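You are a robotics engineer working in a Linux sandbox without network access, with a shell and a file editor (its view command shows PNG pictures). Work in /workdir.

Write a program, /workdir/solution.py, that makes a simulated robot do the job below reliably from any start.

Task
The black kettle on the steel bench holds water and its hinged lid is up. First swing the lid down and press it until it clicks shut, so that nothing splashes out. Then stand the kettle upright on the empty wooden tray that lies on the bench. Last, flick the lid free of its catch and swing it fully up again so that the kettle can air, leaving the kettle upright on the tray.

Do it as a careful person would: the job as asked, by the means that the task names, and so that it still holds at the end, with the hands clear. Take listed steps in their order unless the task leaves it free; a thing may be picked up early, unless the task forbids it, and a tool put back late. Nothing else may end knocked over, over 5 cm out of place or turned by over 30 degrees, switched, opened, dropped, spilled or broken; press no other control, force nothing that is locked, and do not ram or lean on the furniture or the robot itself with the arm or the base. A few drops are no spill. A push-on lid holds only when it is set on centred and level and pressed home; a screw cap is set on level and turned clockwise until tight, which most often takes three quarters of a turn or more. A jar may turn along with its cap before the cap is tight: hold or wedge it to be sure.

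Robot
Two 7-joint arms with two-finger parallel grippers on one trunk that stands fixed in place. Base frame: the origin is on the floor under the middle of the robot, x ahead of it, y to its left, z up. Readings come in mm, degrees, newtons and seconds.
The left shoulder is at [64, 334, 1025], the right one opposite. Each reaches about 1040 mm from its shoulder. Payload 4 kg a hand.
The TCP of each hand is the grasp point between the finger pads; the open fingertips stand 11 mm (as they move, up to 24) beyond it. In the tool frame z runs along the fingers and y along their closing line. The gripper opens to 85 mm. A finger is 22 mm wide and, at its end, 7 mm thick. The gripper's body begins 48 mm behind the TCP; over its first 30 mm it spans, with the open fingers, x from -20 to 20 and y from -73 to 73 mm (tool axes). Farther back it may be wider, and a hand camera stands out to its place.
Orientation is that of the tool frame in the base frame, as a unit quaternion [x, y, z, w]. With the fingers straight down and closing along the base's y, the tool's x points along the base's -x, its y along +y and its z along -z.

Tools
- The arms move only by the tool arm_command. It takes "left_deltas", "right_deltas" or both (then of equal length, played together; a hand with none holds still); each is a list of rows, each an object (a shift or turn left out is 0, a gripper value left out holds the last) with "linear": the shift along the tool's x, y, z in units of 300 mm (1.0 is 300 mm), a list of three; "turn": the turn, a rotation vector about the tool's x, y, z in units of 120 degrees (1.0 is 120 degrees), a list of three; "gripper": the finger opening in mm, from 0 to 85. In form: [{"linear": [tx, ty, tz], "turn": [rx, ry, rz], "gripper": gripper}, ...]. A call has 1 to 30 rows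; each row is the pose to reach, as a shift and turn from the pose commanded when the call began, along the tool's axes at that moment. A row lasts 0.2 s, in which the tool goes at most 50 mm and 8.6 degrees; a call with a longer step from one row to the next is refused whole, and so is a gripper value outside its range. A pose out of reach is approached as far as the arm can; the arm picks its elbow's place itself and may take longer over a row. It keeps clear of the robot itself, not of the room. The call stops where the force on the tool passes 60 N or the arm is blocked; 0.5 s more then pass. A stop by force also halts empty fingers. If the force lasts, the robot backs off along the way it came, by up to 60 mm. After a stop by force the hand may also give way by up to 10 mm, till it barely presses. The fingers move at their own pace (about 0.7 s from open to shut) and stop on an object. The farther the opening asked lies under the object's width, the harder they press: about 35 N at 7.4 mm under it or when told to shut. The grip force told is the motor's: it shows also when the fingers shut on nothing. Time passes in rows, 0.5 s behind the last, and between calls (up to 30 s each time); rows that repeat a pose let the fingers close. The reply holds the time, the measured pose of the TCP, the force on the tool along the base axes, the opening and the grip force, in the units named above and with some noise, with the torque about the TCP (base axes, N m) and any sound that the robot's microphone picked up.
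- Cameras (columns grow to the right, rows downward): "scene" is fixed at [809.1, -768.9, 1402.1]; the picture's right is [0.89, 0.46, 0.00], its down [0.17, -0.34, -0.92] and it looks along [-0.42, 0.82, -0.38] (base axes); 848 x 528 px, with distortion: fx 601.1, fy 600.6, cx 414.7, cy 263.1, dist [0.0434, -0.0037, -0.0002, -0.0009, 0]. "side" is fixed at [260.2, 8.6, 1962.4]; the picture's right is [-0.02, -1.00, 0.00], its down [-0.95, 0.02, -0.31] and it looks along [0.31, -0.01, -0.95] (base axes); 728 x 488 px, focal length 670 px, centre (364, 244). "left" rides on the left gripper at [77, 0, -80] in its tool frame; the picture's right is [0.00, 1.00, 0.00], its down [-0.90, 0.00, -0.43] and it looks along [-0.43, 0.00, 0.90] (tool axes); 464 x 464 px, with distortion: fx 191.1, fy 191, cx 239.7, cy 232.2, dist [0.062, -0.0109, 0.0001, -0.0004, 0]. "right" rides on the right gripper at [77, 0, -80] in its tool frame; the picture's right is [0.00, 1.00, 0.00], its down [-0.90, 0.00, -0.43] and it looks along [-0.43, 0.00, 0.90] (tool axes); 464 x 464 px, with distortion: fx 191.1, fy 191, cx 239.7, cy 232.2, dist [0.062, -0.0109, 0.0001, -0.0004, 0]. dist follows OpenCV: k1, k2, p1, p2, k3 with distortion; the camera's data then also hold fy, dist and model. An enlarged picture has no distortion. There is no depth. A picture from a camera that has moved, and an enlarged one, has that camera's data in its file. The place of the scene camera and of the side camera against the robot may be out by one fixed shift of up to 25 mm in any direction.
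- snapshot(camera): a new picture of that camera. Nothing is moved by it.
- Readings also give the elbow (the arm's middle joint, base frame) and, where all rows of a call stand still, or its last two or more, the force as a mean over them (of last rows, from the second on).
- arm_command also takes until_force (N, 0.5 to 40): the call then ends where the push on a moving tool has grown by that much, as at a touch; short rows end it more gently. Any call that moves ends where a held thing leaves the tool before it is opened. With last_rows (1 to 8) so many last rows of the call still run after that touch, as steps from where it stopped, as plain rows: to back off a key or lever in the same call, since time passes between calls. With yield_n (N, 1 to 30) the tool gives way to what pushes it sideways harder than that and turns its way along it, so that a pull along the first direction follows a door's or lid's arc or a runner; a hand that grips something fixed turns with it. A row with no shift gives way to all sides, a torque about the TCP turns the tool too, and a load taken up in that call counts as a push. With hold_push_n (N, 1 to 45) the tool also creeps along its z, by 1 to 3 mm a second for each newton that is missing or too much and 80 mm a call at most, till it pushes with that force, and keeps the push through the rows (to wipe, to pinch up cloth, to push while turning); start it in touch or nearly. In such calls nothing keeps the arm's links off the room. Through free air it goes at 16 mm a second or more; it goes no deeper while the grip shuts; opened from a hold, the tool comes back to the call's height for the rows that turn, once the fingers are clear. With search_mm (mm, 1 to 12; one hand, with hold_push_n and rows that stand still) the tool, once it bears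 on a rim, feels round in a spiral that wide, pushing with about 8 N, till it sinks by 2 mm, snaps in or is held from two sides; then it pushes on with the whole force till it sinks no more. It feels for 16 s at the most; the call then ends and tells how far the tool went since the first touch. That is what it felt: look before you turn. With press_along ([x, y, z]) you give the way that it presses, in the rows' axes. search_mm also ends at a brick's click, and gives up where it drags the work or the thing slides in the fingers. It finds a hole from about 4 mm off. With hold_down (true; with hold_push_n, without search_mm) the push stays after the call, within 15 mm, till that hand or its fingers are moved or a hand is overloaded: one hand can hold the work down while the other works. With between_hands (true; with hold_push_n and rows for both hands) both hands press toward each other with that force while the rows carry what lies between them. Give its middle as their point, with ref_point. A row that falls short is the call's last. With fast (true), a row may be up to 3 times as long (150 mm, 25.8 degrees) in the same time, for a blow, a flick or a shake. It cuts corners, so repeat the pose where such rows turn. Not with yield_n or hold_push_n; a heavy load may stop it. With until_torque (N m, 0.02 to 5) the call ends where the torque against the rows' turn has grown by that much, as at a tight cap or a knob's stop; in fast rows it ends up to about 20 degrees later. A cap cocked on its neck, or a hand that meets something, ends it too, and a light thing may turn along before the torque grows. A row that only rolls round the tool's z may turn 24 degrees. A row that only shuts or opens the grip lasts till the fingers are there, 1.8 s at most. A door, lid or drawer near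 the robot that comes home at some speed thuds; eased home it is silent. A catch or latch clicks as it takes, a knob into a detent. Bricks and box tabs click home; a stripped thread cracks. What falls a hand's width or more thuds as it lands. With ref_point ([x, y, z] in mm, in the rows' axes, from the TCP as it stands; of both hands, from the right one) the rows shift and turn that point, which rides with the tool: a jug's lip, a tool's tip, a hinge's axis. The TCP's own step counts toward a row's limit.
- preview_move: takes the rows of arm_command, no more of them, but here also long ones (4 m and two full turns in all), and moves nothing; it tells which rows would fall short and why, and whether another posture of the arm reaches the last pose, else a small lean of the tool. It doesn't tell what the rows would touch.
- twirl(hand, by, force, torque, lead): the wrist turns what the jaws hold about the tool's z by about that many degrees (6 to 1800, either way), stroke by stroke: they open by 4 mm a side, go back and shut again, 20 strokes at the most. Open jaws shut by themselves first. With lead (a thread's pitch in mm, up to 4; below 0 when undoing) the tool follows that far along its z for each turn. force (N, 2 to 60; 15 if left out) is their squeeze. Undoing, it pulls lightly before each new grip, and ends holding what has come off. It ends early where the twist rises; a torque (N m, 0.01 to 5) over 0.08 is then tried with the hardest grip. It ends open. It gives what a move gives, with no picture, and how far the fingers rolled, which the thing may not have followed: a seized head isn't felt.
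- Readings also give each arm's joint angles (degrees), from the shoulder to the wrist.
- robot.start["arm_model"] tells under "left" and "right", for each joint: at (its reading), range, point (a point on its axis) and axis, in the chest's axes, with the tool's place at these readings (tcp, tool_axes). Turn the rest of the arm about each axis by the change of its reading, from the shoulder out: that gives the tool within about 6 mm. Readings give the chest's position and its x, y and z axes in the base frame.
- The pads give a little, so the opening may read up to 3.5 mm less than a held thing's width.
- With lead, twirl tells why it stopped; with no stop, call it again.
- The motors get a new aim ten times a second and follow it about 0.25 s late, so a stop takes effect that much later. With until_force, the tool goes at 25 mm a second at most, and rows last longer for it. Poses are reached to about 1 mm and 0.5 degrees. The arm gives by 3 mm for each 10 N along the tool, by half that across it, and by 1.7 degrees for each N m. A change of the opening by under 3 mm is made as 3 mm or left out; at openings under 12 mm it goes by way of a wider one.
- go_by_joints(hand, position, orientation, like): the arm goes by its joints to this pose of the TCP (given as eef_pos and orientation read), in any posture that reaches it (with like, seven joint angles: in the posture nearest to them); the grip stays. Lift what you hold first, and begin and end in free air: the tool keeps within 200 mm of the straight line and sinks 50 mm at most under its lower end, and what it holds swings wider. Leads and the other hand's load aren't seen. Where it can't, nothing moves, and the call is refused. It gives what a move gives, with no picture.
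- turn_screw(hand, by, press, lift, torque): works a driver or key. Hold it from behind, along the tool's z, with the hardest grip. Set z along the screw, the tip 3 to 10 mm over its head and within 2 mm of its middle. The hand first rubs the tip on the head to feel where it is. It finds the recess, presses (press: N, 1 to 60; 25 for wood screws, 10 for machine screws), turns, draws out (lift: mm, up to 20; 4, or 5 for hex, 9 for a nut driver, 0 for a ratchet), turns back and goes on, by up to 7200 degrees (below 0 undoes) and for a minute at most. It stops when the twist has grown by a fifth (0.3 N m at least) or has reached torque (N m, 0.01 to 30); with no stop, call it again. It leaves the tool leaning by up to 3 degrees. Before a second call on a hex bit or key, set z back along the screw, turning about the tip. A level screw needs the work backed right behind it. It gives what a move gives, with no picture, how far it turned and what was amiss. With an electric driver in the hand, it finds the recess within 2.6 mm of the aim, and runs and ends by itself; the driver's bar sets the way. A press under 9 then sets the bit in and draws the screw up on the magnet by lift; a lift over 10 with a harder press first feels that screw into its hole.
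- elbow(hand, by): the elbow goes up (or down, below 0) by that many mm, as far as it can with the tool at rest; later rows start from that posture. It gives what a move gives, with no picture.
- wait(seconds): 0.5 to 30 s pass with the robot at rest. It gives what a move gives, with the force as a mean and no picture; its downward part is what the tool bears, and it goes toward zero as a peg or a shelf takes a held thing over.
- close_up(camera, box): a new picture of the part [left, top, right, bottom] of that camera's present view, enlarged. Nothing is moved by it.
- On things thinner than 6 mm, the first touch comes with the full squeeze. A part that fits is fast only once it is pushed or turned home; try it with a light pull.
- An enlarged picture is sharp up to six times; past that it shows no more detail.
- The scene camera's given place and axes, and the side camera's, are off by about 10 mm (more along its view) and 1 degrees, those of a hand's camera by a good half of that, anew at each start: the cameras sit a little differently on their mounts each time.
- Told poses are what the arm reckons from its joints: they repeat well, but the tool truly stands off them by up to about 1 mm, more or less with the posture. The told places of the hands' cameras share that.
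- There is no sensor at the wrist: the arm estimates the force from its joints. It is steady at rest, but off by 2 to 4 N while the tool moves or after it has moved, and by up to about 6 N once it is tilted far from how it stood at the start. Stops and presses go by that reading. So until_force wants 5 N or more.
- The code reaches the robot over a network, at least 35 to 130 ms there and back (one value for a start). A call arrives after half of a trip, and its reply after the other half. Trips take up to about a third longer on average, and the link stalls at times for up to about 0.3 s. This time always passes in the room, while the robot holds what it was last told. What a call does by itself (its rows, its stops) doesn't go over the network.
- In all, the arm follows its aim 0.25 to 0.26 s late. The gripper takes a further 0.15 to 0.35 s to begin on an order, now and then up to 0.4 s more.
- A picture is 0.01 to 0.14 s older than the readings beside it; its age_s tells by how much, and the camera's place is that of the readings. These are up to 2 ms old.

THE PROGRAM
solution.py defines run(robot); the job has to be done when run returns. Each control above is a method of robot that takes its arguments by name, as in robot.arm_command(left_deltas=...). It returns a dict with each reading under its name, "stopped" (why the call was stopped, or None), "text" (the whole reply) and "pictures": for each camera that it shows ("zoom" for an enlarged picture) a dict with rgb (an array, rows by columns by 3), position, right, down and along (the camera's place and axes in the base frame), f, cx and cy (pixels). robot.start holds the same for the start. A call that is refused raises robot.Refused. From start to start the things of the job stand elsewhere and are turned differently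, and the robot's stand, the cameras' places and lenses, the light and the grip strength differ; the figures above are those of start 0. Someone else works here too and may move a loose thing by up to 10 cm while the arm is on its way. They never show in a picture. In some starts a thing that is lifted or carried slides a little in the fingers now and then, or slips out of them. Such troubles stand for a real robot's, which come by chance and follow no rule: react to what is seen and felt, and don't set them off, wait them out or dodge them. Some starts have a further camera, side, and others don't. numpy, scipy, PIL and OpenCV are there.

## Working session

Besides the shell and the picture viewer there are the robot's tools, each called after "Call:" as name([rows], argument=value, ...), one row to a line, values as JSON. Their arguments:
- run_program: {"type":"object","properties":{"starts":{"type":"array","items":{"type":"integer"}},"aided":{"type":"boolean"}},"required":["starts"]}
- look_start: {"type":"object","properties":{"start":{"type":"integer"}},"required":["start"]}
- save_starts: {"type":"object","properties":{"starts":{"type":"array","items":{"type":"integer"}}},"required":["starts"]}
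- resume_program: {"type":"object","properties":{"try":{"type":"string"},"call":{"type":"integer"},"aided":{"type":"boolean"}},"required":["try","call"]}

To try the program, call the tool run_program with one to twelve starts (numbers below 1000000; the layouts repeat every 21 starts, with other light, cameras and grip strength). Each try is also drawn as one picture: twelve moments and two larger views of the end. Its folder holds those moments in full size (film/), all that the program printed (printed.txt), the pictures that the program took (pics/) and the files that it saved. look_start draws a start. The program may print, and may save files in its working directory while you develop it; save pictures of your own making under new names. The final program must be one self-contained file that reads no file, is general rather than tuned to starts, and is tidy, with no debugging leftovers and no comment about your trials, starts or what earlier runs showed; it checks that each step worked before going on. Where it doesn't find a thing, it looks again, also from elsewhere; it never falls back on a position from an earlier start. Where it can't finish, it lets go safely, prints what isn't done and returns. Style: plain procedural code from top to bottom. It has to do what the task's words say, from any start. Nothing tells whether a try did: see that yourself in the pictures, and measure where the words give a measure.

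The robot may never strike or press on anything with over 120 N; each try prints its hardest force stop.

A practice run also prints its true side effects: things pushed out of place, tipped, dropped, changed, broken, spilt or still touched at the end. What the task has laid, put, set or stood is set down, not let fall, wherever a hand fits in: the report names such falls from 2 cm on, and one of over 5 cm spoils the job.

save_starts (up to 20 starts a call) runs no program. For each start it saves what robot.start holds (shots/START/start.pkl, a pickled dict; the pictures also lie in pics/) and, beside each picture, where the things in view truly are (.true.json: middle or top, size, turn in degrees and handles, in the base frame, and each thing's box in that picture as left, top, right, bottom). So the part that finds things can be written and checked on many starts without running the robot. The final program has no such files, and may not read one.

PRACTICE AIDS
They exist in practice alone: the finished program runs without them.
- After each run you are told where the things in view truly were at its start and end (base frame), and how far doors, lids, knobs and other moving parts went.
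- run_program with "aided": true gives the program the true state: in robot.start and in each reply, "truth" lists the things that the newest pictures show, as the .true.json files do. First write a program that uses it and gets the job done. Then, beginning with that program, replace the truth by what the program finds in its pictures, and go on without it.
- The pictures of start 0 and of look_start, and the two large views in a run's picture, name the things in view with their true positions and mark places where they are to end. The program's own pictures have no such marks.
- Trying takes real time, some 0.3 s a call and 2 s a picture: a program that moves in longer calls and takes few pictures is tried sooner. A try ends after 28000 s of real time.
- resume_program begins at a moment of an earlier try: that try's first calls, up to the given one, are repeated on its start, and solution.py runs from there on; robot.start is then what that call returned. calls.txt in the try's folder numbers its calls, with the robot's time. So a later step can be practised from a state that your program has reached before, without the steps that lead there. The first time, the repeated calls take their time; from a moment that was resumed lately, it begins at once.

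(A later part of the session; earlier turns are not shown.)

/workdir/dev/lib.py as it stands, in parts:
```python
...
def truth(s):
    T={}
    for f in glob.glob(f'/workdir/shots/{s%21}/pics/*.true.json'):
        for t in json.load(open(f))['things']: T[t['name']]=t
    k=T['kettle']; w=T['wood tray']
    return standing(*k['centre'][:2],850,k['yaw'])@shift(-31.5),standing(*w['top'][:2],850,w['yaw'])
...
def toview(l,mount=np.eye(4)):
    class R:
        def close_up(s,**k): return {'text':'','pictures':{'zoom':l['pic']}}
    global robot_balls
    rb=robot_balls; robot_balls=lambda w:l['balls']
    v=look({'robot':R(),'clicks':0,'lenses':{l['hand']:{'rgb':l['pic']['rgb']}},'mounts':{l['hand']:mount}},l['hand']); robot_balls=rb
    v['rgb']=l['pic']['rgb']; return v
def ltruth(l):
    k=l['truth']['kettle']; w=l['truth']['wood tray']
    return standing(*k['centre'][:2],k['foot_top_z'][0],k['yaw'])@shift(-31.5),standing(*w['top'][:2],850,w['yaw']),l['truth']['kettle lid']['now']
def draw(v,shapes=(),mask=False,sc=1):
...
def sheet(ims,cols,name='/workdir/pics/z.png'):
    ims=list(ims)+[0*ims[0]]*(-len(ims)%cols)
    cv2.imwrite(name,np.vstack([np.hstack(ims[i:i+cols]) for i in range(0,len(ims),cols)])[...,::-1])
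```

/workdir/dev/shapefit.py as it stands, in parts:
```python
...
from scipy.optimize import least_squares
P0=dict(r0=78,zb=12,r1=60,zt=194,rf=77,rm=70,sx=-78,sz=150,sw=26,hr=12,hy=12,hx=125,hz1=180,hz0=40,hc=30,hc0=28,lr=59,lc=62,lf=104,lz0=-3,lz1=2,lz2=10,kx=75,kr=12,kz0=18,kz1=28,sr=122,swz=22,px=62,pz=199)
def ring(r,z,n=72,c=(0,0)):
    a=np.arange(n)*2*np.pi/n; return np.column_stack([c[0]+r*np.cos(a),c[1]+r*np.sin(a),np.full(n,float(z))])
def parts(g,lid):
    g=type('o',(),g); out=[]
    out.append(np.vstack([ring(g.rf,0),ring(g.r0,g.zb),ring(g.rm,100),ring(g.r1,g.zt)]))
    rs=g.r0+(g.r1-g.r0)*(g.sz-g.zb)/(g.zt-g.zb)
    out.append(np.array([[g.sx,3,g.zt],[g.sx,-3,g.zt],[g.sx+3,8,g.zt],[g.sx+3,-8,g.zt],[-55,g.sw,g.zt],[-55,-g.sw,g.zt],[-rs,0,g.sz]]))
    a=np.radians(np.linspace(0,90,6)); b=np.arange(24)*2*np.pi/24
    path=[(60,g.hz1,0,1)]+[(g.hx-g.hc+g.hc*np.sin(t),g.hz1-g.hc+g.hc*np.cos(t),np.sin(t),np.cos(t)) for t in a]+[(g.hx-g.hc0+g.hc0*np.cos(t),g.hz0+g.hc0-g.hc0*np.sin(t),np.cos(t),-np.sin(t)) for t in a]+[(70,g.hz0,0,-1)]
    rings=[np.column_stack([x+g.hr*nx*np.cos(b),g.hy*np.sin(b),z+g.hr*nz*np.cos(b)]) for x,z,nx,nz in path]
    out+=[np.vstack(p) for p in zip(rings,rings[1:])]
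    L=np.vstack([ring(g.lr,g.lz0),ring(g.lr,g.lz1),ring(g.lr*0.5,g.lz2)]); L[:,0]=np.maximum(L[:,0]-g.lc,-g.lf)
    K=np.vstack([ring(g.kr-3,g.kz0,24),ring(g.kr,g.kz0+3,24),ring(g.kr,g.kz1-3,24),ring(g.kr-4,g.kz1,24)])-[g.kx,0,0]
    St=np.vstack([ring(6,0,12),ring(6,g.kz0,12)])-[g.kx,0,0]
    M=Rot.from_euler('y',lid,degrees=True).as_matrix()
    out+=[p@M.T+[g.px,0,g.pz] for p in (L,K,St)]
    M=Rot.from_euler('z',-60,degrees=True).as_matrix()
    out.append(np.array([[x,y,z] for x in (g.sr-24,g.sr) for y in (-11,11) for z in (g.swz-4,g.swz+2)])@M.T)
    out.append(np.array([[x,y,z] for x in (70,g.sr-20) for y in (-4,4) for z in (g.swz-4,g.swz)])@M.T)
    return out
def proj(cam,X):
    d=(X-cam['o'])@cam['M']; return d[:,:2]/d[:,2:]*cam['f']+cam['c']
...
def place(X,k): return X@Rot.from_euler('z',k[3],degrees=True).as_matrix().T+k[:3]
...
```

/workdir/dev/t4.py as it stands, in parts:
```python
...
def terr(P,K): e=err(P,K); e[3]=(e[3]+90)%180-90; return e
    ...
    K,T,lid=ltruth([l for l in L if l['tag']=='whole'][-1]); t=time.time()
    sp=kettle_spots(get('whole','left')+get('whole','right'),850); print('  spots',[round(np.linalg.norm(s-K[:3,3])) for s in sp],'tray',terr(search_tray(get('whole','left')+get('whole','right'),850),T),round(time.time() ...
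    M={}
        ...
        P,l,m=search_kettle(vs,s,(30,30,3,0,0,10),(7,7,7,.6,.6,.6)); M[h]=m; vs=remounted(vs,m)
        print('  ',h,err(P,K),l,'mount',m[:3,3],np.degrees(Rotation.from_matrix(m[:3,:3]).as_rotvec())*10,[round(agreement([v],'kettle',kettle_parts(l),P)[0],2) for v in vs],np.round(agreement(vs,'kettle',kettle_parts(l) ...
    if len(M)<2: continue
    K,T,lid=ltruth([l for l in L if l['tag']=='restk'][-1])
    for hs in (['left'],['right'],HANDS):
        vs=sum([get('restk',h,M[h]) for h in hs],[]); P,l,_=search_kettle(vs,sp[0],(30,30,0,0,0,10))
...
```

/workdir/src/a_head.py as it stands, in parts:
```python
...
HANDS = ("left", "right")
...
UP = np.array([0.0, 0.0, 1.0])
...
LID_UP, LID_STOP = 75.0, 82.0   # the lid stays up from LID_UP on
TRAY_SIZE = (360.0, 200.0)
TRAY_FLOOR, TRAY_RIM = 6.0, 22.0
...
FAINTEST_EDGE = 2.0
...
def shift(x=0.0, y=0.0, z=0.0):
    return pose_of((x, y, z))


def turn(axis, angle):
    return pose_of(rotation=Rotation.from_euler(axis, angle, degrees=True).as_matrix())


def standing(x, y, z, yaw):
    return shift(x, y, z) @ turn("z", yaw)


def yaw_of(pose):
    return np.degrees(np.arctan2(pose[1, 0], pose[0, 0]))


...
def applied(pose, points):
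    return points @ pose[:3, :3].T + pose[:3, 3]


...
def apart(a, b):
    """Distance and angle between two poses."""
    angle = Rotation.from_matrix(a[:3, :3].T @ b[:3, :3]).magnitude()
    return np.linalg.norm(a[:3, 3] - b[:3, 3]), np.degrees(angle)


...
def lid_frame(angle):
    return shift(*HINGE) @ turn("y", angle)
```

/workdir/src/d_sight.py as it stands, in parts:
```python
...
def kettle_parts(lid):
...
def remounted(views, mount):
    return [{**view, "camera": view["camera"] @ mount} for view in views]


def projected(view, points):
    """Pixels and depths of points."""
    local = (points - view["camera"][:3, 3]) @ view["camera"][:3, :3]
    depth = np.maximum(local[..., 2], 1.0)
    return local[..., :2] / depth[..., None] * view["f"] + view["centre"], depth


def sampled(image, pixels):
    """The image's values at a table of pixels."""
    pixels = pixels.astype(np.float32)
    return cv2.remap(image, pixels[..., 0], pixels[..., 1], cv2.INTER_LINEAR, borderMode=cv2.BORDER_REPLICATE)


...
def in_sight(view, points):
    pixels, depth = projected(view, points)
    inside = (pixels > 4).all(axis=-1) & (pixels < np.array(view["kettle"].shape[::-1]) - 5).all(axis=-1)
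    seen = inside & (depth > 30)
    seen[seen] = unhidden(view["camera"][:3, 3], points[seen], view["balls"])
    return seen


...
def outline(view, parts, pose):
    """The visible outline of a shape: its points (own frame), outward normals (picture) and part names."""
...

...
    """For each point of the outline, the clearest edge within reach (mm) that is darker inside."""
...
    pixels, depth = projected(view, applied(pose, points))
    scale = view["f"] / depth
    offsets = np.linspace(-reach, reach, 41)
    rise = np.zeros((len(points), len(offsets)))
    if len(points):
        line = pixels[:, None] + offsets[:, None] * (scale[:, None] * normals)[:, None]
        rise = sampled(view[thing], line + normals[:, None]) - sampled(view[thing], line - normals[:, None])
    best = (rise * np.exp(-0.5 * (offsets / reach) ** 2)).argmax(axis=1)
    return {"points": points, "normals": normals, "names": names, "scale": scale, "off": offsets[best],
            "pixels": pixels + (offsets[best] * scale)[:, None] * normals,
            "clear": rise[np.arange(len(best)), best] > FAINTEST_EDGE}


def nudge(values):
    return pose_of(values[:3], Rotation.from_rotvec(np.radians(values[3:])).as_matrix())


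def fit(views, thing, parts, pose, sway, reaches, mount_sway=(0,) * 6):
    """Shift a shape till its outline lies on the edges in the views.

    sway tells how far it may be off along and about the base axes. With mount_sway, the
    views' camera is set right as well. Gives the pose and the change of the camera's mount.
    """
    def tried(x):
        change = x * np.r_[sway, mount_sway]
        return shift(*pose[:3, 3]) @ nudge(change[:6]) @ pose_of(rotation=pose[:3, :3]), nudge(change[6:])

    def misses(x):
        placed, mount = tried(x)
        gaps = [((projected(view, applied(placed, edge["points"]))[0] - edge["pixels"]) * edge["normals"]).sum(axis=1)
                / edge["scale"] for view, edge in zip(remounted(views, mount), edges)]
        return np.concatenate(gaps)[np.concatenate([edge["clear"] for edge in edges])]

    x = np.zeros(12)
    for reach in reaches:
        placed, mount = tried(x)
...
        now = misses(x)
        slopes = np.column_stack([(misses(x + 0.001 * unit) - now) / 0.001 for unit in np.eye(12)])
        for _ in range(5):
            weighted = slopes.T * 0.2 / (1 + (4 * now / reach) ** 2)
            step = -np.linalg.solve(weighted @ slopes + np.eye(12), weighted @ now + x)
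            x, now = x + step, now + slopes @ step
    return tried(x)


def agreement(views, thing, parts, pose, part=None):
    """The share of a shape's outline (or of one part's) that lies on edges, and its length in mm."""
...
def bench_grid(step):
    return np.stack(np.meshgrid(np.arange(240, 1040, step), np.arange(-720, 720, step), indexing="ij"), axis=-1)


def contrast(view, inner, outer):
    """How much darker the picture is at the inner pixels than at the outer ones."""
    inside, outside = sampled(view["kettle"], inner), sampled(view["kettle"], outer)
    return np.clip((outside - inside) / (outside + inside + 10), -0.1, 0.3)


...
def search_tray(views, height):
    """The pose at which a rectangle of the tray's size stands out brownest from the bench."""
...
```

```bash
cd /workdir; python3 dev/t4.py runs/011_*
```

```text
runs/011_start0
  spots [4, 68, 305] tray [5. 1. 0. 0.] 1.0
   left [ 1.5  0.8 -3.   0.4] 75.0 mount [-4.4 -2.3 -1.1] [-3.1 -0.4  0.8] [np.float64(0.82), np.float64(0.83), np.float64(0.82), np.float64(0.82)] [0.93, 1851.0] 2.5
   right [ 1.   1.6 -2.2 -0.1] 75.0 mount [ 2.9  1.8 -7.6] [-5.6 -1.7  5.5] [np.float64(0.92), np.float64(0.9), np.float64(0.88), np.float64(0.89)] [0.94, 618.0] 2.5
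   rest ll [ 1.1 -0.4  0.   0.6] 75.0 [0.87, 1248.0, 1.0, 330.0] tray [-0.   4.   0.   0.5] [1.0, 969.0]
   rest rr [-1.   2.5  0.  -0.1] 75.0 [0.83, 1032.0, 0.33, 27.0] tray [-3.4  6.   0.   0.6] [0.97, 846.0]
   rest lr [0.2 2.2 0.  0.4] 75.0 [0.82, 2280.0, 0.93, 351.0] tray [-1.2  4.8  0.   0.4] [0.82, 1815.0]
runs/011_start1
  spots [16, 262, 57] tray [ 0. -3.  0. -1.] 0.9
   left [ 2.1 -0.7 -3.2 -0.7] 75.0 mount [ 2.   2.8 10.4] [ 3.9 -1.5 -5.7] [np.float64(0.84), np.float64(0.82), np.float64(0.86), np.float64(0.86)] [0.94, 1536.0] 2.4
   right [ 0.9  0.5 -2.4 -0.7] 75.0 mount [-3.8 -1.   1.2] [-3.  -4.9  1.7] [np.float64(0.87), np.float64(0.86), np.float64(0.85), np.float64(0.86)] [0.95, 1440.0] 2.4
   rest ll [ 0.5  6.   0.  -1.9] 75.0 [0.87, 1146.0, 1.0, 84.0] tray [-0.2  2.9  0.   0.2] [1.0, 978.0]
   rest rr [-0.5 -0.4  0.  -0.7] 75.0 [0.85, 930.0, 0.5, 18.0] tray [-1.7 -4.3  0.   0.4] [0.72, 843.0]
   rest lr [ 1.3  0.3  0.  -0. ] 75.0 [0.78, 1974.0, 0.67, 18.0] tray [-0.4  2.8  0.   0.3] [0.78, 1818.0]
runs/011_start11
  spots [2, 70, 760] tray [6. 8. 0. 0.] 1.0
   left [ 1.5  0.2 -4.4 -0.1] 75.0 mount [ 3.3 -1.8  2.5] [-6.  -2.2 -3. ] [np.float64(0.86), np.float64(0.82), np.float64(0.85), np.float64(0.89)] [0.97, 525.0] 2.4
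   right [ 2.4 -0.4 -3.   0.3] 75.0 mount [-2.4  0.3  0.8] [-3.1  3.   5. ] [np.float64(0.82), np.float64(0.85), np.float64(0.75), np.float64(0.76)] [0.86, 363.0] 2.2
   rest ll [-0.9 10.2  0.  -1.3] 75.0 [0.84, 1593.0, 0.9, 519.0] tray [-0.4 -0.1  0.   0.1] [0.62, 834.0]
   rest rr [-0.5  1.3  0.  -0.8] 75.0 [0.81, 1395.0, 0.89, 465.0] tray [0.4 4.9 0.  0.6] [0.98, 750.0]
   rest lr [ 0.1  2.9  0.  -1.3] 75.0 [0.71, 2973.0, 0.66, 975.0] tray [0.1 4.9 0.  1. ] [0.72, 1587.0]
runs/011_start15
  spots [14, 86, 160] tray [ 0. 12.  0.  2.] 0.9
   left [-0.1 -0.1 -2.8 -0.5] 75.0 mount [-0.9 -1.9  2.2] [-5.3  3.5  2.6] [np.float64(0.83), np.float64(0.82), np.float64(0.85), np.float64(0.87)] [0.9, 1866.0] 2.2
   right [ 1.4  1.1 -2.1 -0. ] 75.0 mount [-2.1 -3.   5.9] [3.6 2.  4.6] [np.float64(0.92), np.float64(0.91), np.float64(0.89), np.float64(0.91)] [0.99, 894.0] 2.3
   rest ll [-0.7  1.2  0.  -0.8] 75.0 [0.82, 1518.0, 0.84, 519.0] tray [-2.3  2.8  0.  -0. ] [1.0, 969.0]
   rest rr [0.4 2.  0.  0.8] 75.0 [0.89, 1311.0, 0.9, 471.0] tray [-0.9  0.4  0.  -0.2] [0.73, 855.0]
   rest lr [-0.4  1.3  0.  -0.2] 75.0 [0.82, 2829.0, 0.78, 993.0] tray [-1.9  2.5  0.  -0. ] [0.86, 1824.0]
runs/011_start18
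  spots [19, 88, 813] tray [15. -2.  0.  0.] 0.8
   left [ 1.  -1.7 -2.3  0.3] 75.0 mount [-3.1  4.7  5.8] [-8.2  2.   4.8] [np.float64(0.9), np.float64(0.88), np.float64(0.91), np.float64(0.88)] [0.9, 1986.0] 2.1
   right [ 3.8 -1.5 -2.4 -0.2] 75.0 mount [-4.3  3.4 -7.3] [ 0.8 -1.3 -0. ] [np.float64(0.91), np.float64(0.92), np.float64(0.81), np.float64(0.84)] [0.95, 1203.0] 2.2
   rest ll [-3.3  4.1  0.   1.2] 75.0 [0.84, 1710.0, 0.9, 528.0] tray [-2.5  0.8  0.  -0.6] [1.0, 873.0]
   rest rr [ 4.3 -0.6  0.  -0.7] 75.0 [0.85, 948.0, 0.62, 111.0] tray [ 5.5  4.5  0.  -0.7] [0.99, 807.0]
   rest lr [-0.1 -2.4  0.  -0.6] 75.0 [0.65, 2646.0, 0.62, 645.0] tray [-1.6  3.8  0.  -0.6] [0.61, 1671.0]
runs/011_start3
  spots [3, 83, 81] tray [ 404. -624.    0.  -89.] 0.8
   left [-0.9  1.1 -2.3 -0.1] 75.0 mount [ 0.9  3.5 -0.7] [ 0.5 -2.4 -5.9] [np.float64(0.82), np.float64(0.81), np.float64(0.8), np.float64(0.79)] [0.95, 2010.0] 2.2
   right [ -26.3   -7.1  -24.9 -167.8] 0 mount [-6.7 -4.9  7.9] [-12.7   6.    0.5] [np.float64(0.4), np.float64(0.42), np.float64(0.47), np.float64(0.36)] [0.31, 732.0] 2.2
   rest ll [-4.6  8.2  0.   1.6] 75.0 [0.83, 1632.0, 0.91, 516.0] tray [-4.5 -3.8  0.   0.2] [0.62, 765.0]
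   rest rr [-3.9 -1.4  0.   2.1] 0 [0.6, 915.0, 0.76, 228.0] tray [ 5.  -2.4  0.   5.6] [0.3, 867.0]
   rest lr [-2.8  2.7  0.   0.6] 75.0 [0.62, 2610.0, 0.6, 753.0] tray [-4.2 -3.6  0.   0.1] [0.41, 1626.0]
runs/011_start6
  spots [14, 65, 72] tray [0. 6. 0. 1.] 0.8
   left [ 1.9 -1.1 -3.9  0.7] 75.0 mount [1.3 1.4 4.5] [ 0.6 -0.3  2.9] [np.float64(0.88), np.float64(0.78), np.float64(0.84), np.float64(0.84)] [0.37, 153.0] 2.1
   right [  0.9   4.  -14.1   0.7] 75.0 mount [ 10.7 -10.7  -1.3] [  4.9 -10.5  -7.4] [np.float64(0.82), np.float64(0.82), np.float64(0.38), np.float64(0.38)] [0.62, 1986.0] 2.2
   rest ll [ 1.4  1.3  0.  -0.2] 75.0 [0.84, 1170.0, 0.97, 228.0] tray [ 0.7  2.5  0.  -0.2] [1.0, 1020.0]
   rest rr [-3.3 -0.9  0.  -3.1] 75.0 [0.6, 1338.0, 0.71, 456.0] tray [-4.8 -4.6  0.  -0.3] [0.64, 975.0]
   rest lr [ 0.7  2.7  0.  -0.3] 75.0 [0.59, 2511.0, 0.49, 681.0] tray [-0.1  2.3  0.  -0.2] [0.67, 1992.0]
runs/011_start8
  spots [13, 59, 649] tray [ 1. -3.  0.  2.] 0.8
   left [-0.9 -2.4 -4.  -0.4] 75.0 mount [0.6 1.5 3.2] [-0.7 -6.7  0. ] [np.float64(0.9), np.float64(0.84), np.float64(0.82), np.float64(0.85)] [0.97, 1095.0] 2.4
   right [ 1.2  0.2 -2.3 -0.4] 75.0 mount [-3.5 -1.5 -1.2] [ 7.3 -3.2  1.5] [np.float64(0.87), np.float64(0.85), np.float64(0.88), np.float64(0.86)] [0.84, 186.0] 2.5
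   rest ll [-2.1  4.6  0.  -1.4] 75.0 [0.87, 1587.0, 0.9, 519.0] tray [-2.1  0.9  0.   0.3] [0.91, 873.0]
   rest rr [-2.2 -0.1  0.  -1.8] 75.0 [0.82, 1467.0, 0.89, 480.0] tray [-0.6 -5.9  0.   0.2] [0.77, 777.0]
   rest lr [-1.7  0.6  0.  -1.2] 75.0 [0.77, 3060.0, 0.78, 999.0] tray [-1.3  0.5  0.   0.5] [0.68, 1665.0]
```

```bash
cd /workdir; cat > dev/t3.py <<'E'
exec(open('dev/lib.py').read())
ims=[]
for f in ('runs/011_start3','runs/011_start6'):
  L=pickle.load(open(f+'/log.pkl','rb'))
  for l in L:
    if l['tag']=='cal' and l['hand']=='right' or (l['tag']=='whole'):
        K,T,lid=ltruth(l); v=toview(l); ims.append(draw(v,[('kettle',kettle_parts(lid),K)] if l['tag']=='cal' else [],sc=0.7))
sheet(ims,4)
E
python3 dev/t3.py
```

```text
(no output)
```

View /workdir/pics/z.png

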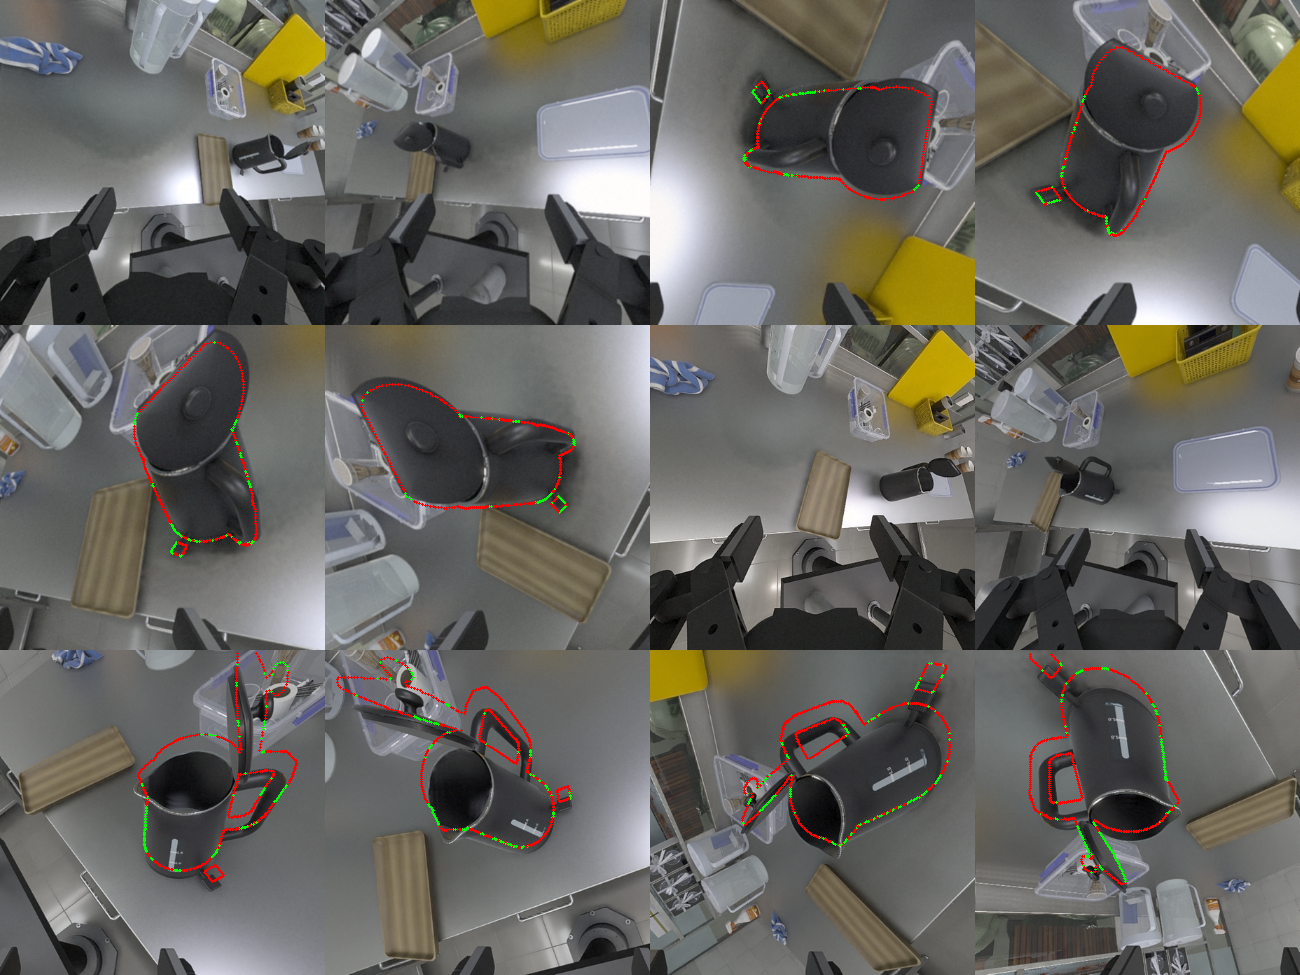

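```bash
cd /workdir; python3 - <<'E'
p='src/d_sight.py'; s=open(p).read()
a=s.index("def edges_near"); b=s.index("def nudge")
s=s[:a]+'''def darker_inside(image, pixels, outward):
    """A score for outline pixels: above zero where the image is darker inside than outside."""
    return np.clip(sampled(image, pixels + outward) - sampled(image, pixels - outward), -6, 18) - 6


def slide_outline(view, thing, parts, pose, reach):
    """Slide the outline as a whole over the picture, by up to reach (mm), to where it fits best."""
    points, normals, _ = outline(view, parts, pose)
    pixels, depth = projected(view, applied(pose, points))
    scale = view["f"] / depth
    steps = np.arange(-reach, reach + 1, 4.0)
    tries = pixels + np.stack(np.meshgrid(steps, steps), axis=-1).reshape(-1, 1, 2) * scale[:, None]
    scores = darker_inside(view[thing], tries[:, ::2], 4 * (scale[:, None] * normals)[::2]).sum(axis=1)
    return {"points": points, "normals": normals, "scale": scale, "pixels": tries[scores.argmax()],
            "clear": np.ones(len(points), bool), "score": scores.max()}


def edges_near(view, thing, parts, pose, reach):
    """For each point of the outline, the clearest edge within reach (mm) that is darker inside."""
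    points, normals, names = outline(view, parts, pose)
    pixels, depth = projected(view, applied(pose, points))
    scale = view["f"] / depth
    offsets = np.linspace(-reach, reach, 41)
    line = pixels[:, None] + offsets[:, None] * (scale[:, None] * normals)[:, None]
    rise = sampled(view[thing], line + normals[:, None]) - sampled(view[thing], line - normals[:, None])
    best = (rise * np.exp(-0.5 * (offsets / reach) ** 2)).argmax(axis=1)
    return {"points": points, "normals": normals, "names": names, "scale": scale, "off": offsets[best],
            "pixels": line[np.arange(len(best)), best], "clear": rise[np.arange(len(best)), best] > FAINTEST_EDGE}


'''+s[b:]
s=s.replace('''    pixels = pixels.astype(np.float32)
    return cv2.remap''','''    if not pixels.size:
        return np.zeros(pixels.shape[:2])
    pixels = pixels.astype(np.float32)
    return cv2.remap''')
s=s.replace('''        edges = [edges_near(view, thing, parts, placed, reach) for view in remounted(views, mount)]
''','''        match = slide_outline if reach > 10 else edges_near
        edges = [match(view, thing, parts, placed, reach) for view in remounted(views, mount)]
''')
a=s.index("def contrast"); 
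s=s[:a]+'''def best_three(score, places):
    """The numbers of the three best places that lie well apart."""
    numbers = []
    for _ in range(3):
        numbers.append(score.argmax())
        score = np.where(np.linalg.norm(places - places[numbers[-1]], axis=1) < 70, -np.inf, score)
    return numbers


def kettle_spots(views, height):
    """The places on the bench where a kettle's cone would stand out darkest."""
    places = bench_grid(8.0).reshape(-1, 2)
    angles, heights = np.array([(side * 90, z) for side in (1, -1) for z in range(15, 190, 28)]
                               + [(a, 0) for a in range(-60, 61, 20)] + [(a, 194) for a in range(120, 241, 30)]).T
    score = np.zeros(len(places))
    for view in views:
        towards = view["camera"][:2, 3] - places
        around = np.arctan2(towards[:, 1], towards[:, 0])[:, None] + np.radians(angles)
        outward = np.stack([np.cos(around), np.sin(around), 0 * around], axis=-1) * (79 - 0.1 * heights[:, None])
        axis = np.column_stack([places, np.full(len(places), height)])[:, None] + heights[:, None] * UP
        inside, outside = (sampled(view["kettle"], projected(view, axis + share * outward)[0]) for share in (0.8, 1.22))
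        contrast = np.clip((outside - inside) / (outside + inside + 10), -0.1, 0.3)
        score += (contrast * in_sight(view, axis + outward)).mean(axis=1)
    return [shift(*places[i], height) for i in best_three(score, places)]


def search_kettle(views, spot, sway, mount_sway=(0,) * 6):
    """The kettle's pose near a spot, the lid's angle and the change of the camera's mount."""
    shapes = {lid: kettle_parts(lid) for lid in (0, LID_UP, LID_STOP)}
    _, lid, yaw = max((sum(slide_outline(view, "kettle", shapes[lid], spot @ turn("z", yaw), 28)["score"]
                           for view in views[::1 + len(views) // 3]), lid, yaw)
                      for lid in (0, LID_UP) for yaw in range(0, 360, 8))
    pose, mount = fit(views, "kettle", shapes[lid], spot @ turn("z", yaw), sway, (32, 12, 8, 6), mount_sway)
    views = remounted(views, mount)
    lid = max(shapes, key=lambda lid: support(views, "kettle", shapes[lid], pose))
    pose, change = fit(views, "kettle", shapes[lid], pose, sway, (5, 4, 3), mount_sway)
    return pose, lid, mount @ change


def support(views, thing, parts, pose):
    """The length of outline that lies on edges, less the length that does not."""
    share, length = agreement(views, thing, parts, pose)
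    return (2 * share - 1) * length


def tray_spots(views, height):
    """The poses at which a rectangle of the tray's size stands out brownest from the bench."""
    step = 5.0
    grid = bench_grid(step)
    points = np.concatenate([grid, np.full((*grid.shape[:2], 1), height + TRAY_RIM)], axis=-1)
    plan, count = np.zeros(grid.shape[:2]), np.zeros(grid.shape[:2])
    for view in views:
        seen = in_sight(view, points)
        tone = sampled(view["tray"], projected(view, points)[0])
        if seen.any():
            plan += seen * np.interp(np.median(tone[seen]) - tone, [0, 35, 85, 110], [0, 1, 1, 0])
            count += seen
    plan /= np.maximum(count, 1)
    offsets = np.stack(np.meshgrid(*[np.arange(-240, 241, step)] * 2, indexing="ij"), axis=-1)
    yaws, scores = np.arange(0, 180, 4), []
    for yaw in yaws:
        beyond = (np.abs(offsets @ turn("z", yaw)[:2, :2]) - np.divide(TRAY_SIZE, 2)).max(axis=-1)
        inside, around = (beyond < 0) & (beyond > -40), (beyond > 0) & (beyond < 25)
        kernel = inside / inside.sum() - around / around.sum()
        scores.append(cv2.filter2D(plan, -1, kernel, borderType=cv2.BORDER_CONSTANT).ravel())
    places, yaws = grid.reshape(-1, 2), yaws[np.argmax(scores, axis=0)]
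    return [standing(*places[i], height, yaws[i]) for i in best_three(np.max(scores, axis=0), places)]
'''
open(p,'w').write(s)
p='dev/t4.py'; s=open(p).read()
s=s.replace("np.linalg.norm(s-K[:3,3])","np.linalg.norm(s[:3,3]-K[:3,3])").replace("terr(search_tray(get('whole','left')+get('whole','right'),850),T)","[round(np.linalg.norm(s[:3,3]-T[:3,3])) for s in tray_spots(get('whole','left')+get('whole','right'),850)]")
s=s.replace("[round(agreement([v],'kettle',kettle_parts(l),P)[0],2) for v in vs]","[round(100*agreement([v],'kettle',kettle_parts(l),P)[0]) for v in vs]").replace("    if len(M)<2: continue","    if len(M)<2: continue\n    pickle.dump(M,open(f+'/M.pkl','wb'))\n    if os.environ.get('Q'): continue")
open(p,'w').write(s)
E
Q=1 python3 dev/t4.py runs/010_start12 runs/011_*
```

```text
runs/010_start12
  spots [9, 88, 850] tray [4, 68, 73] 0.9
   left [-0.2 -1.8 -4.  -0.3] 75.0 mount [ 0.8 -4.8  9.1] [-3.1 -0.6  5. ] [92, 92, 93, 93] [0.98, 861.0] 2.0
   right [-1.2  0.2 -2.4  0.2] 75.0 mount [ 4.7 -8.4 -9.3] [ 3.4  4.8 -3.3] [83, 85, 88, 80] [0.89, 2058.0] 2.2
runs/011_start0
  spots [4, 68, 305] tray [6, 67, 73] 0.8
   left [ 1.5  0.8 -3.   0.4] 75.0 mount [-4.4 -2.2 -1. ] [-3.  -0.5  0.8] [82, 83, 83, 82] [0.92, 1857.0] 2.2
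   right [ 1.   1.6 -2.2 -0.1] 75.0 mount [ 2.8  1.8 -7.6] [-5.7 -1.6  5.6] [92, 89, 88, 89] [0.94, 615.0] 2.1
runs/011_start1
  spots [16, 262, 57] tray [4, 71, 71] 0.9
   left [ 2.1 -0.8 -3.3 -0.7] 75.0 mount [ 2.   2.7 10.4] [ 3.9 -1.5 -5.7] [84, 83, 86, 86] [0.94, 1536.0] 2.1
   right [ 0.9  0.5 -2.4 -0.7] 75.0 mount [-3.8 -1.   1.2] [-3.  -5.   1.7] [87, 86, 85, 86] [0.95, 1434.0] 2.2
runs/011_start11
  spots [2, 70, 760] tray [13, 830, 79] 0.9
   left [ 1.5  0.2 -4.3 -0.1] 75.0 mount [ 3.5 -1.9  2.5] [-6.1 -2.3 -3.1] [86, 81, 86, 90] [0.98, 522.0] 2.1
   right [ 2.4 -0.4 -3.   0.3] 75.0 mount [-2.5  0.4  0.8] [-2.9  3.   5.1] [81, 85, 77, 76] [0.86, 360.0] 2.1
runs/011_start15
  spots [14, 86, 160] tray [10, 79, 61] 0.9
   left [-0.1 -0.2 -2.8 -0.5] 75.0 mount [-0.8 -2.   2.2] [-5.4  3.4  2.6] [83, 81, 85, 86] [0.9, 1860.0] 2.2
   right [ 1.4  1.1 -2.1 -0. ] 75.0 mount [-2.1 -3.   5.9] [3.5 2.  4.6] [92, 91, 88, 91] [0.99, 894.0] 2.1
runs/011_start18
  spots [19, 88, 813] tray [14, 72, 74] 0.8
   left [ 1.  -1.6 -2.3  0.3] 75.0 mount [-3.1  4.7  5.9] [-8.2  2.   4.8] [90, 88, 92, 88] [0.9, 1983.0] 2.0
   right [ 3.8 -1.5 -2.5 -0.2] 75.0 mount [-4.2  3.4 -7.2] [ 0.8 -1.4 -0. ] [91, 92, 80, 85] [0.94, 1212.0] 2.1
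runs/011_start3
  spots [3, 83, 81] tray [5, 744, 69] 0.8
   left [-0.9  1.3 -2.2 -0. ] 75.0 mount [ 0.8  3.4 -0.6] [ 0.4 -2.3 -5.9] [82, 81, 80, 79] [0.95, 2007.0] 2.0
   right [ 2.9  0.8 -3.9 -0.3] 75.0 mount [ 3.5 -1.8  7.3] [-9.1 -5.7  0.1] [71, 77, 75, 79] [0.84, 798.0] 2.2
runs/011_start6
  spots [14, 65, 72] tray [4, 777, 943] 0.9
   left [ 2.  -1.2 -4.   0.6] 75.0 mount [1.3 1.3 4.5] [ 0.4 -0.3  2.9] [88, 78, 84, 84] [0.33, 156.0] 2.2
   right [-8.7 -7.8  0.9  5. ] 0 mount [  7.  -13.2 -12.6] [ 2.6 -7.  -5.1] [61, 63, 62, 62] [0.83, 2010.0] 2.4
runs/011_start8
  spots [13, 59, 649] tray [6, 66, 927] 0.9
   left [-0.8 -2.4 -4.1 -0.4] 75.0 mount [0.6 1.4 3.2] [-0.8 -6.7  0. ] [89, 83, 81, 85] [0.97, 1089.0] 2.2
   right [ 1.2  0.2 -2.4 -0.4] 75.0 mount [-3.4 -1.6 -1.2] [ 7.2 -3.3  1.4] [87, 85, 88, 85] [0.84, 183.0] 2.2
```

```bash
cd /workdir; cat > dev/refit.py <<'E'
exec(open('dev/lib.py').read())
sys.path.insert(0,'dev'); import shapefit as sf
G0=dict(sf.P0,rf=77.2,r0=79,zb=4,rm=69.9,r1=59.3,zt=193.8,sx=-76,sz=143,hr=11.6,hy=11.6,hz1=180.7,hz0=42.8,hc=31,hc0=24.7,lr=58.7,lc=61.9,lf=104,lz0=-3.6,lz1=2.2,kx=75.3,kz0=18.5)
names=[n for n in G0 if n not in('px','pz')]; g0=np.r_[[G0[n] for n in names],0.]; g=g0.copy()
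G=lambda g:{**G0,**dict(zip(names,g))}
sets=[]
for f in sys.argv[1:]:
    L=pickle.load(open(f+'/log.pkl','rb'))
    for h in HANDS:
        ls=[l for l in L if l['tag']=='cal' and l['hand']==h]; K,T,lid=ltruth(ls[-1]); vs=[toview(l) for l in ls]
        P,m=fit(vs,'kettle',kettle_parts(lid),K,(.6,.6,.1,0,0,.4),(32,12,8,6,4,3),(7,7,7,.6,.6,.6))
        sets.append(dict(vs=vs,K=K,lid=lid,x=np.r_[0,0,0,m[:3,3],np.degrees(Rotation.from_matrix(m[:3,:3]).as_rotvec()),0]))
sig=np.r_[.6,.6,.4,7,7,7,.6,.6,.6,.3]
for it in range(6):
    H=np.diag(1/np.r_[[3.]*len(names),1]**2); b=H@(g-g0); keep=[]; allr=[]
    PP=sf.parts(G(g),74.9); dP=[np.vstack(sf.parts(G(g+0.01*u),74.9)) for u in np.eye(len(g))]; X0=np.vstack(PP)
    for s in sets:
        x=s['x']; obs=[]
        kk=lambda x:np.r_[s['K'][:3,3]+[x[0],x[1],0],yaw_of(s['K'])+x[2]]
        cam=lambda v,x:(lambda c:dict(o=c[:3,3],M=c[:3,:3],f=v['f'],c=v['centre']))(v['camera']@nudge(x[3:9]))
        for v in s['vs']:
            o=sf.outline(cam(v,x),PP,kk(x),(464,464)); d,gr=sf.edges(v['kettle'],o,4); ok=gr>1.5
            obs.append((v,o[ok],o[ok,3:5]+d[ok,None]*o[ok,5:7]))
        def res(x,X,bias):
            X=sf.place(X,kk(x)); return np.concatenate([((sf.proj(cam(v,x),X[o[:,0].astype(int)]*(1-o[:,2:3])+X[o[:,1].astype(int)]*o[:,2:3])-t)*o[:,5:7]).sum(1)+bias+x[9] for v,o,t in obs])
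        r=res(x,X0,g[-1]); A=np.column_stack([(res(x+0.01*u,X0,g[-1])-r)/0.01 for u in np.eye(10)]); B=np.column_stack([(res(x,X,g[-1]+0.01*(i==len(g)-1))-r)/0.01 for i,X in enumerate(dP)])
        w=0.1/(1+(r/0.8)**2); Haa=A.T*w@A+np.diag(1/sig**2); Hab=A.T*w@B; ba=A.T*w@r+x/sig**2
        H+=B.T*w@B-Hab.T@np.linalg.solve(Haa,Hab); b+=B.T*w@r-Hab.T@np.linalg.solve(Haa,ba); keep.append((Haa,Hab,ba)); allr.append(r)
    dg=-np.linalg.solve(H,b); g+=dg
    for s,(Haa,Hab,ba) in zip(sets,keep): s['x']=s['x']-np.linalg.solve(Haa,ba+Hab@dg)
    print(it,np.median(np.abs(np.concatenate(allr))))
print({n:round(float(v),1) for n,v in G(g).items()},'bias',g[-1])
print(np.array([s['x'] for s in sets]))
ims=[]
for s in sets[1:18:3]:
    v=s['vs'][1]; x=s['x']; c=v['camera']@nudge(x[3:9]); im=cv2.resize((255*(v['rgb']/255)**0.6).astype(np.uint8),None,fx=2,fy=2,interpolation=cv2.INTER_CUBIC)
    o=sf.outline(dict(o=c[:3,3],M=c[:3,:3],f=v['f'],c=v['centre']),sf.parts(G(g),74.9),np.r_[s['K'][:3,3]+[x[0],x[1],0],yaw_of(s['K'])+x[2]],(464,464))[:,3:5]
    for q in o: cv2.circle(im,(int((q[0]+.5)*2),int((q[1]+.5)*2)),1,(255,0,0),-1)
    c=np.clip((o.min(0)+o.max(0)).astype(int),300,628); ims.append(im[c[1]-300:c[1]+300,c[0]-300:c[0]+300])
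sheet(ims,3)
E
python3 dev/refit.py runs/010_start12 runs/011_*
```

```text
0 1.2797483947909347
1 0.8171464801993203
2 0.687573895409024
3 0.6467470829370887
4 0.6359044631781318
5 0.6306242738648535
{'r0': 78.0, 'zb': 2.3, 'r1': 57.9, 'zt': 192.7, 'rf': 76.8, 'rm': 69.1, 'sx': -76.3, 'sz': 145.4, 'sw': 25.6, 'hr': 11.4, 'hy': 10.4, 'hx': 123.8, 'hz1': 178.6, 'hz0': 40.7, 'hc': 30.9, 'hc0': 24.9, 'lr': 57.3, 'lc': 60.4, 'lf': 101.6, 'lz0': -4.8, 'lz1': 1.8, 'lz2': 7.6, 'kx': 73.2, 'kr': 11.8, 'kz0': 18.1, 'kz1': 27.2, 'sr': 122.3, 'swz': 22.1, 'px': 62.0, 'pz': 199.0} bias 0.37015878771993577
[[ -0.9   0.   -0.2   0.6  -5.2   8.3  -0.4  -0.    0.5  -0.1]
 [ -1.1   0.1   0.2   4.5  -8.   -8.8   0.4   0.5  -0.3   0.2]
 [  0.8   1.3   0.3  -3.9  -2.6  -1.   -0.3  -0.1   0.1  -0. ]
 [  0.1   1.3   0.2   2.8   2.5  -6.6  -0.4  -0.1   0.6  -0.2]
 [  1.2   0.7  -0.5   2.1   2.2  10.2   0.3  -0.2  -0.6  -0. ]
 [  0.3   0.5  -0.4  -3.5  -0.8   1.5  -0.3  -0.5   0.1   0.1]
 [  0.2   1.6   0.3   3.   -0.    3.   -0.4  -0.2  -0.3  -0.1]
 [  1.3  -0.4   0.   -2.4   1.2   2.   -0.1   0.3   0.5  -0. ]
 [ -0.4   0.6  -0.2  -0.6  -1.8   2.4  -0.5   0.3   0.2   0.2]
 [  0.7   1.   -0.   -2.3  -3.1   6.5   0.4   0.2   0.5   0.1]
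 [  0.3  -0.5   0.1  -3.2   5.9   6.1  -0.7   0.2   0.5   0.3]
 [  1.9  -1.3   0.2  -5.    3.7  -6.    0.1   0.    0.   -0. ]
 [ -1.    0.8  -0.1  -0.    3.2  -0.6   0.   -0.1  -0.5   0.2]
 [  0.1  -0.1  -0.1   3.4  -1.3   7.7  -0.8  -0.6  -0.   -0.1]
 [  0.3   0.2   0.2   0.9   1.    4.   -0.    0.    0.3  -0.2]
 [  0.7  -0.2   0.2   5.  -11.1 -11.7   0.6  -0.4  -0.4   0.1]
 [ -1.5  -0.4  -0.2  -0.2   1.7   2.5  -0.1  -0.6  -0.   -0.1]
 [  0.4  -0.3  -0.3  -3.1  -2.2  -1.    0.6  -0.4   0.1  -0.2]]
```

View /workdir/pics/z.png

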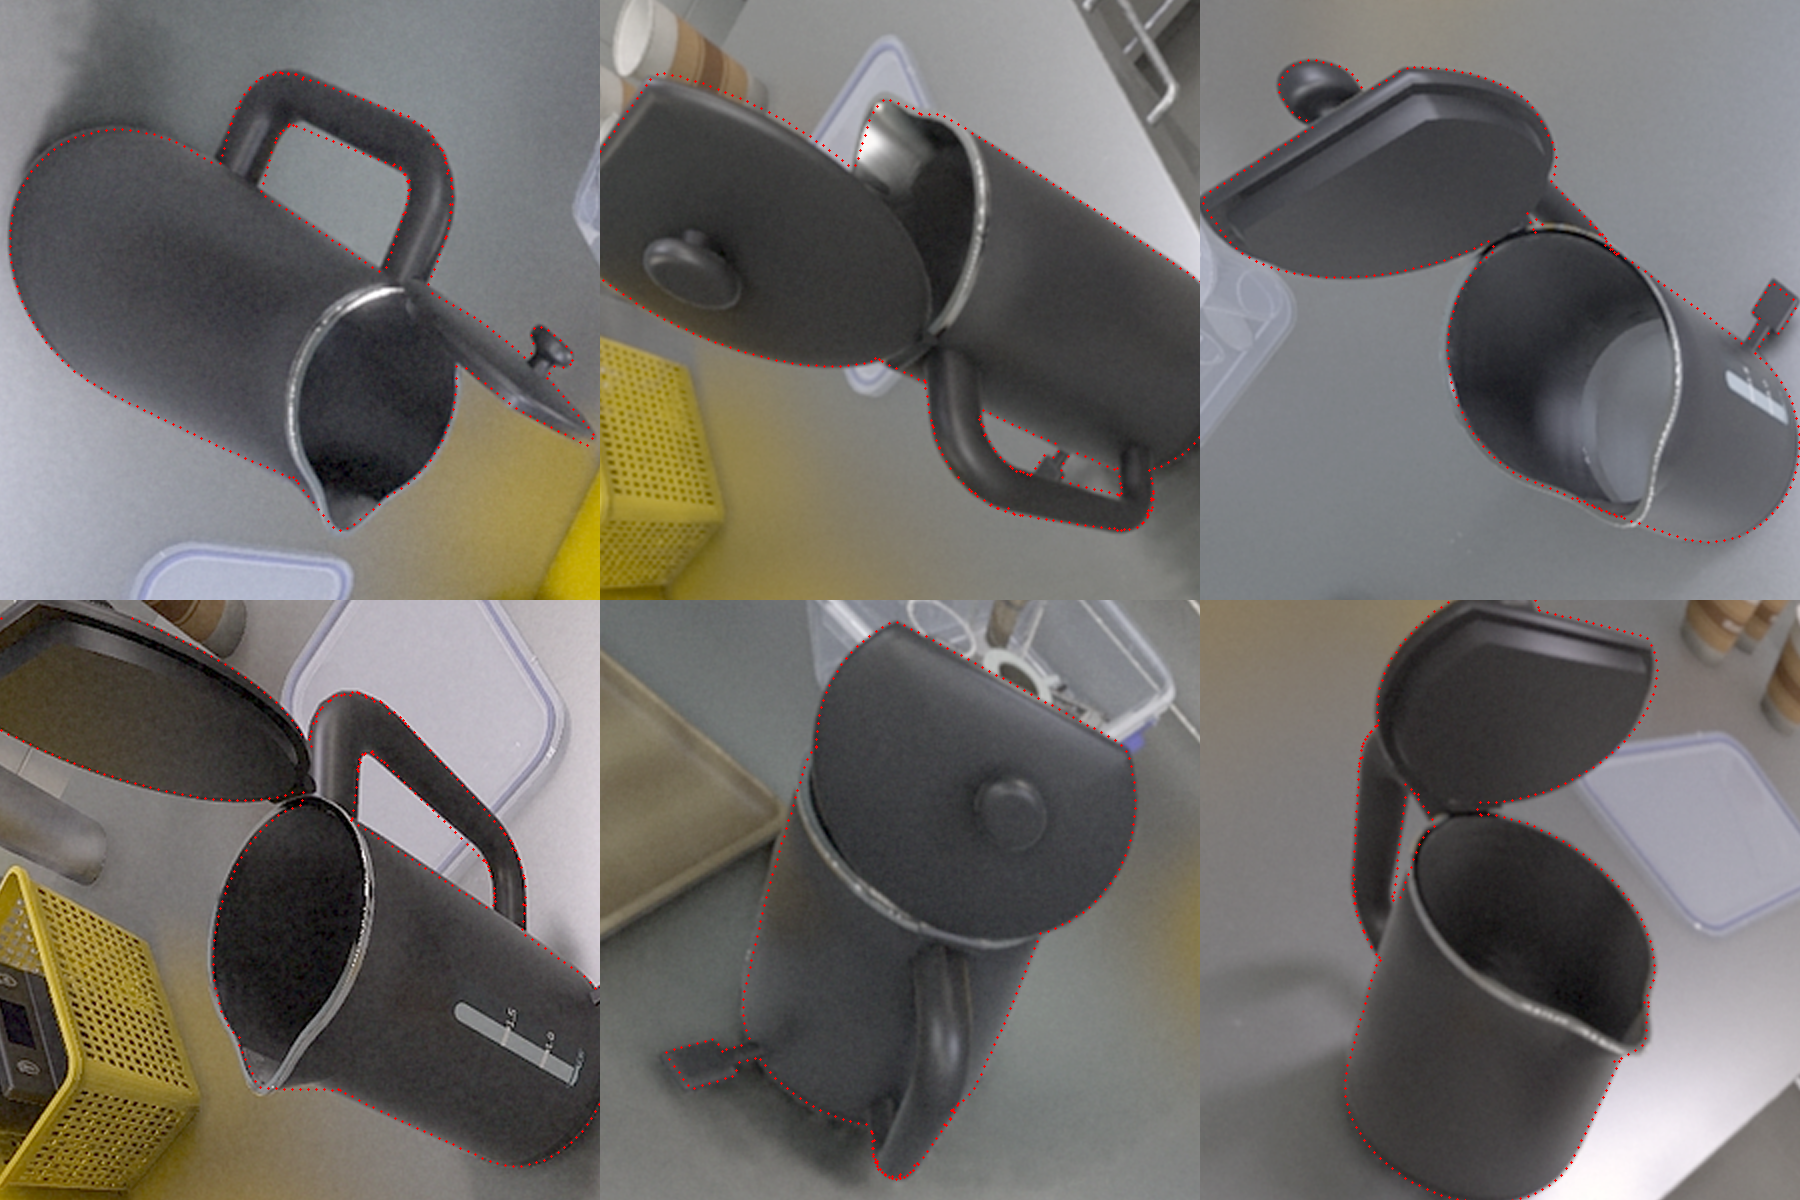

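```bash
cd /workdir; python3 - <<'E'
p='dev/shapefit.py'; s=open(p).read()
s=s.replace("    rings=[np.column_stack([x+g.hr*nx*np.cos(b),g.hy*np.sin(b),z+g.hr*nz*np.cos(b)]) for x,z,nx,nz in path]",
"""    hr=[g.hr0]+list(np.linspace(g.hr,g.hr1,6))+list(np.linspace(g.hr2,g.hr3,6))+[g.hr3]; hy=[g.hy0]+list(np.linspace(g.hy,g.hy1,6))+list(np.linspace(g.hy2,g.hy3,6))+[g.hy3]
    path[0]=(60,g.hz1+g.dz0,0,1); path[-1]=(70,g.hz0+g.dz1,0,-1)
    rings=[np.column_stack([x+r*nx*np.cos(b),y*np.sin(b),z+r*nz*np.cos(b)]) for (x,z,nx,nz),r,y in zip(path,hr,hy)]""")
s=s.replace("px=62,pz=199)","px=62,pz=199,hr0=11.5,hr1=11.5,hr2=11.5,hr3=11,hy0=11,hy1=11,hy2=10,hy3=10,dz0=0,dz1=0,skr=50,skz=-9,skf=96)")
s=s.replace("    K=np.vstack([ring(g.kr-3","    S=ring(g.skr,g.skz); S[:,0]=np.maximum(S[:,0]-g.lc,-g.skf); L=np.vstack([L,S])\n    K=np.vstack([ring(g.kr-3")
open(p,'w').write(s)
p='dev/refit.py'; s=open(p).read()
s=s.replace("[3.]*len(names),1]","[3.]*len(names),0.01]").replace("range(6):\n    H","range(8):\n    H").replace("print(np.array([s['x'] for s in sets]))","print(np.array([s['x'] for s in sets]).mean(0)*10)")
open(p,'w').write(s)
E
python3 dev/refit.py runs/010_start12 runs/011_* | tail -3
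python3 - <<'E'
exec(open('/workdir/dev/lib.py').read())
o=[]
for s in range(21):
    T={}
    for f in glob.glob(f'/workdir/shots/{s}/pics/*.true.json'):
        for t in json.load(open(f))['things']: T[t['name']]=t
    K,_=truth(s); Ki=np.linalg.inv(K); l=T['kettle lid']
    o.append(np.r_[applied(Ki,np.array(l['pivot'])),applied(np.linalg.inv(K@lid_frame(l['now'])),np.array(l['handles'][0])),applied(Ki,np.array(T['kettle']['handles'][0]))])
print(np.mean(o,0))
E
```

```text
7 0.47359525819526155
{'r0': 78.5, 'zb': 2.5, 'r1': 58.2, 'zt': 192.9, 'rf': 77.2, 'rm': 69.6, 'sx': -77.2, 'sz': 145.6, 'sw': 25.8, 'hr': 12.2, 'hy': 11.5, 'hx': 124.1, 'hz1': 179.0, 'hz0': 41.0, 'hc': 31.5, 'hc0': 25.8, 'lr': 58.5, 'lc': 60.1, 'lf': 102.6, 'lz0': -1.6, 'lz1': 1.2, 'lz2': 7.5, 'kx': 73.3, 'kr': 11.9, 'kz0': 17.6, 'kz1': 27.2, 'sr': 121.7, 'swz': 22.4, 'px': 62.0, 'pz': 199.0, 'hr0': 11.0, 'hr1': 10.3, 'hr2': 12.9, 'hr3': 10.5, 'hy0': 11.0, 'hy1': 10.8, 'hy2': 10.6, 'hy3': 10.8, 'dz0': -3.6, 'dz1': -6.4, 'skr': 52.4, 'skz': -7.6, 'skf': 96.3} bias 0.0006975812800575268
[ 1.5  3.  -0.3 -1.1 -7.6 10.1 -0.7 -0.9  0.7  0.3]
[ 61.7   0.1 199.  -74.5   0.1  23.4 125.2   0.1 113. ]
```

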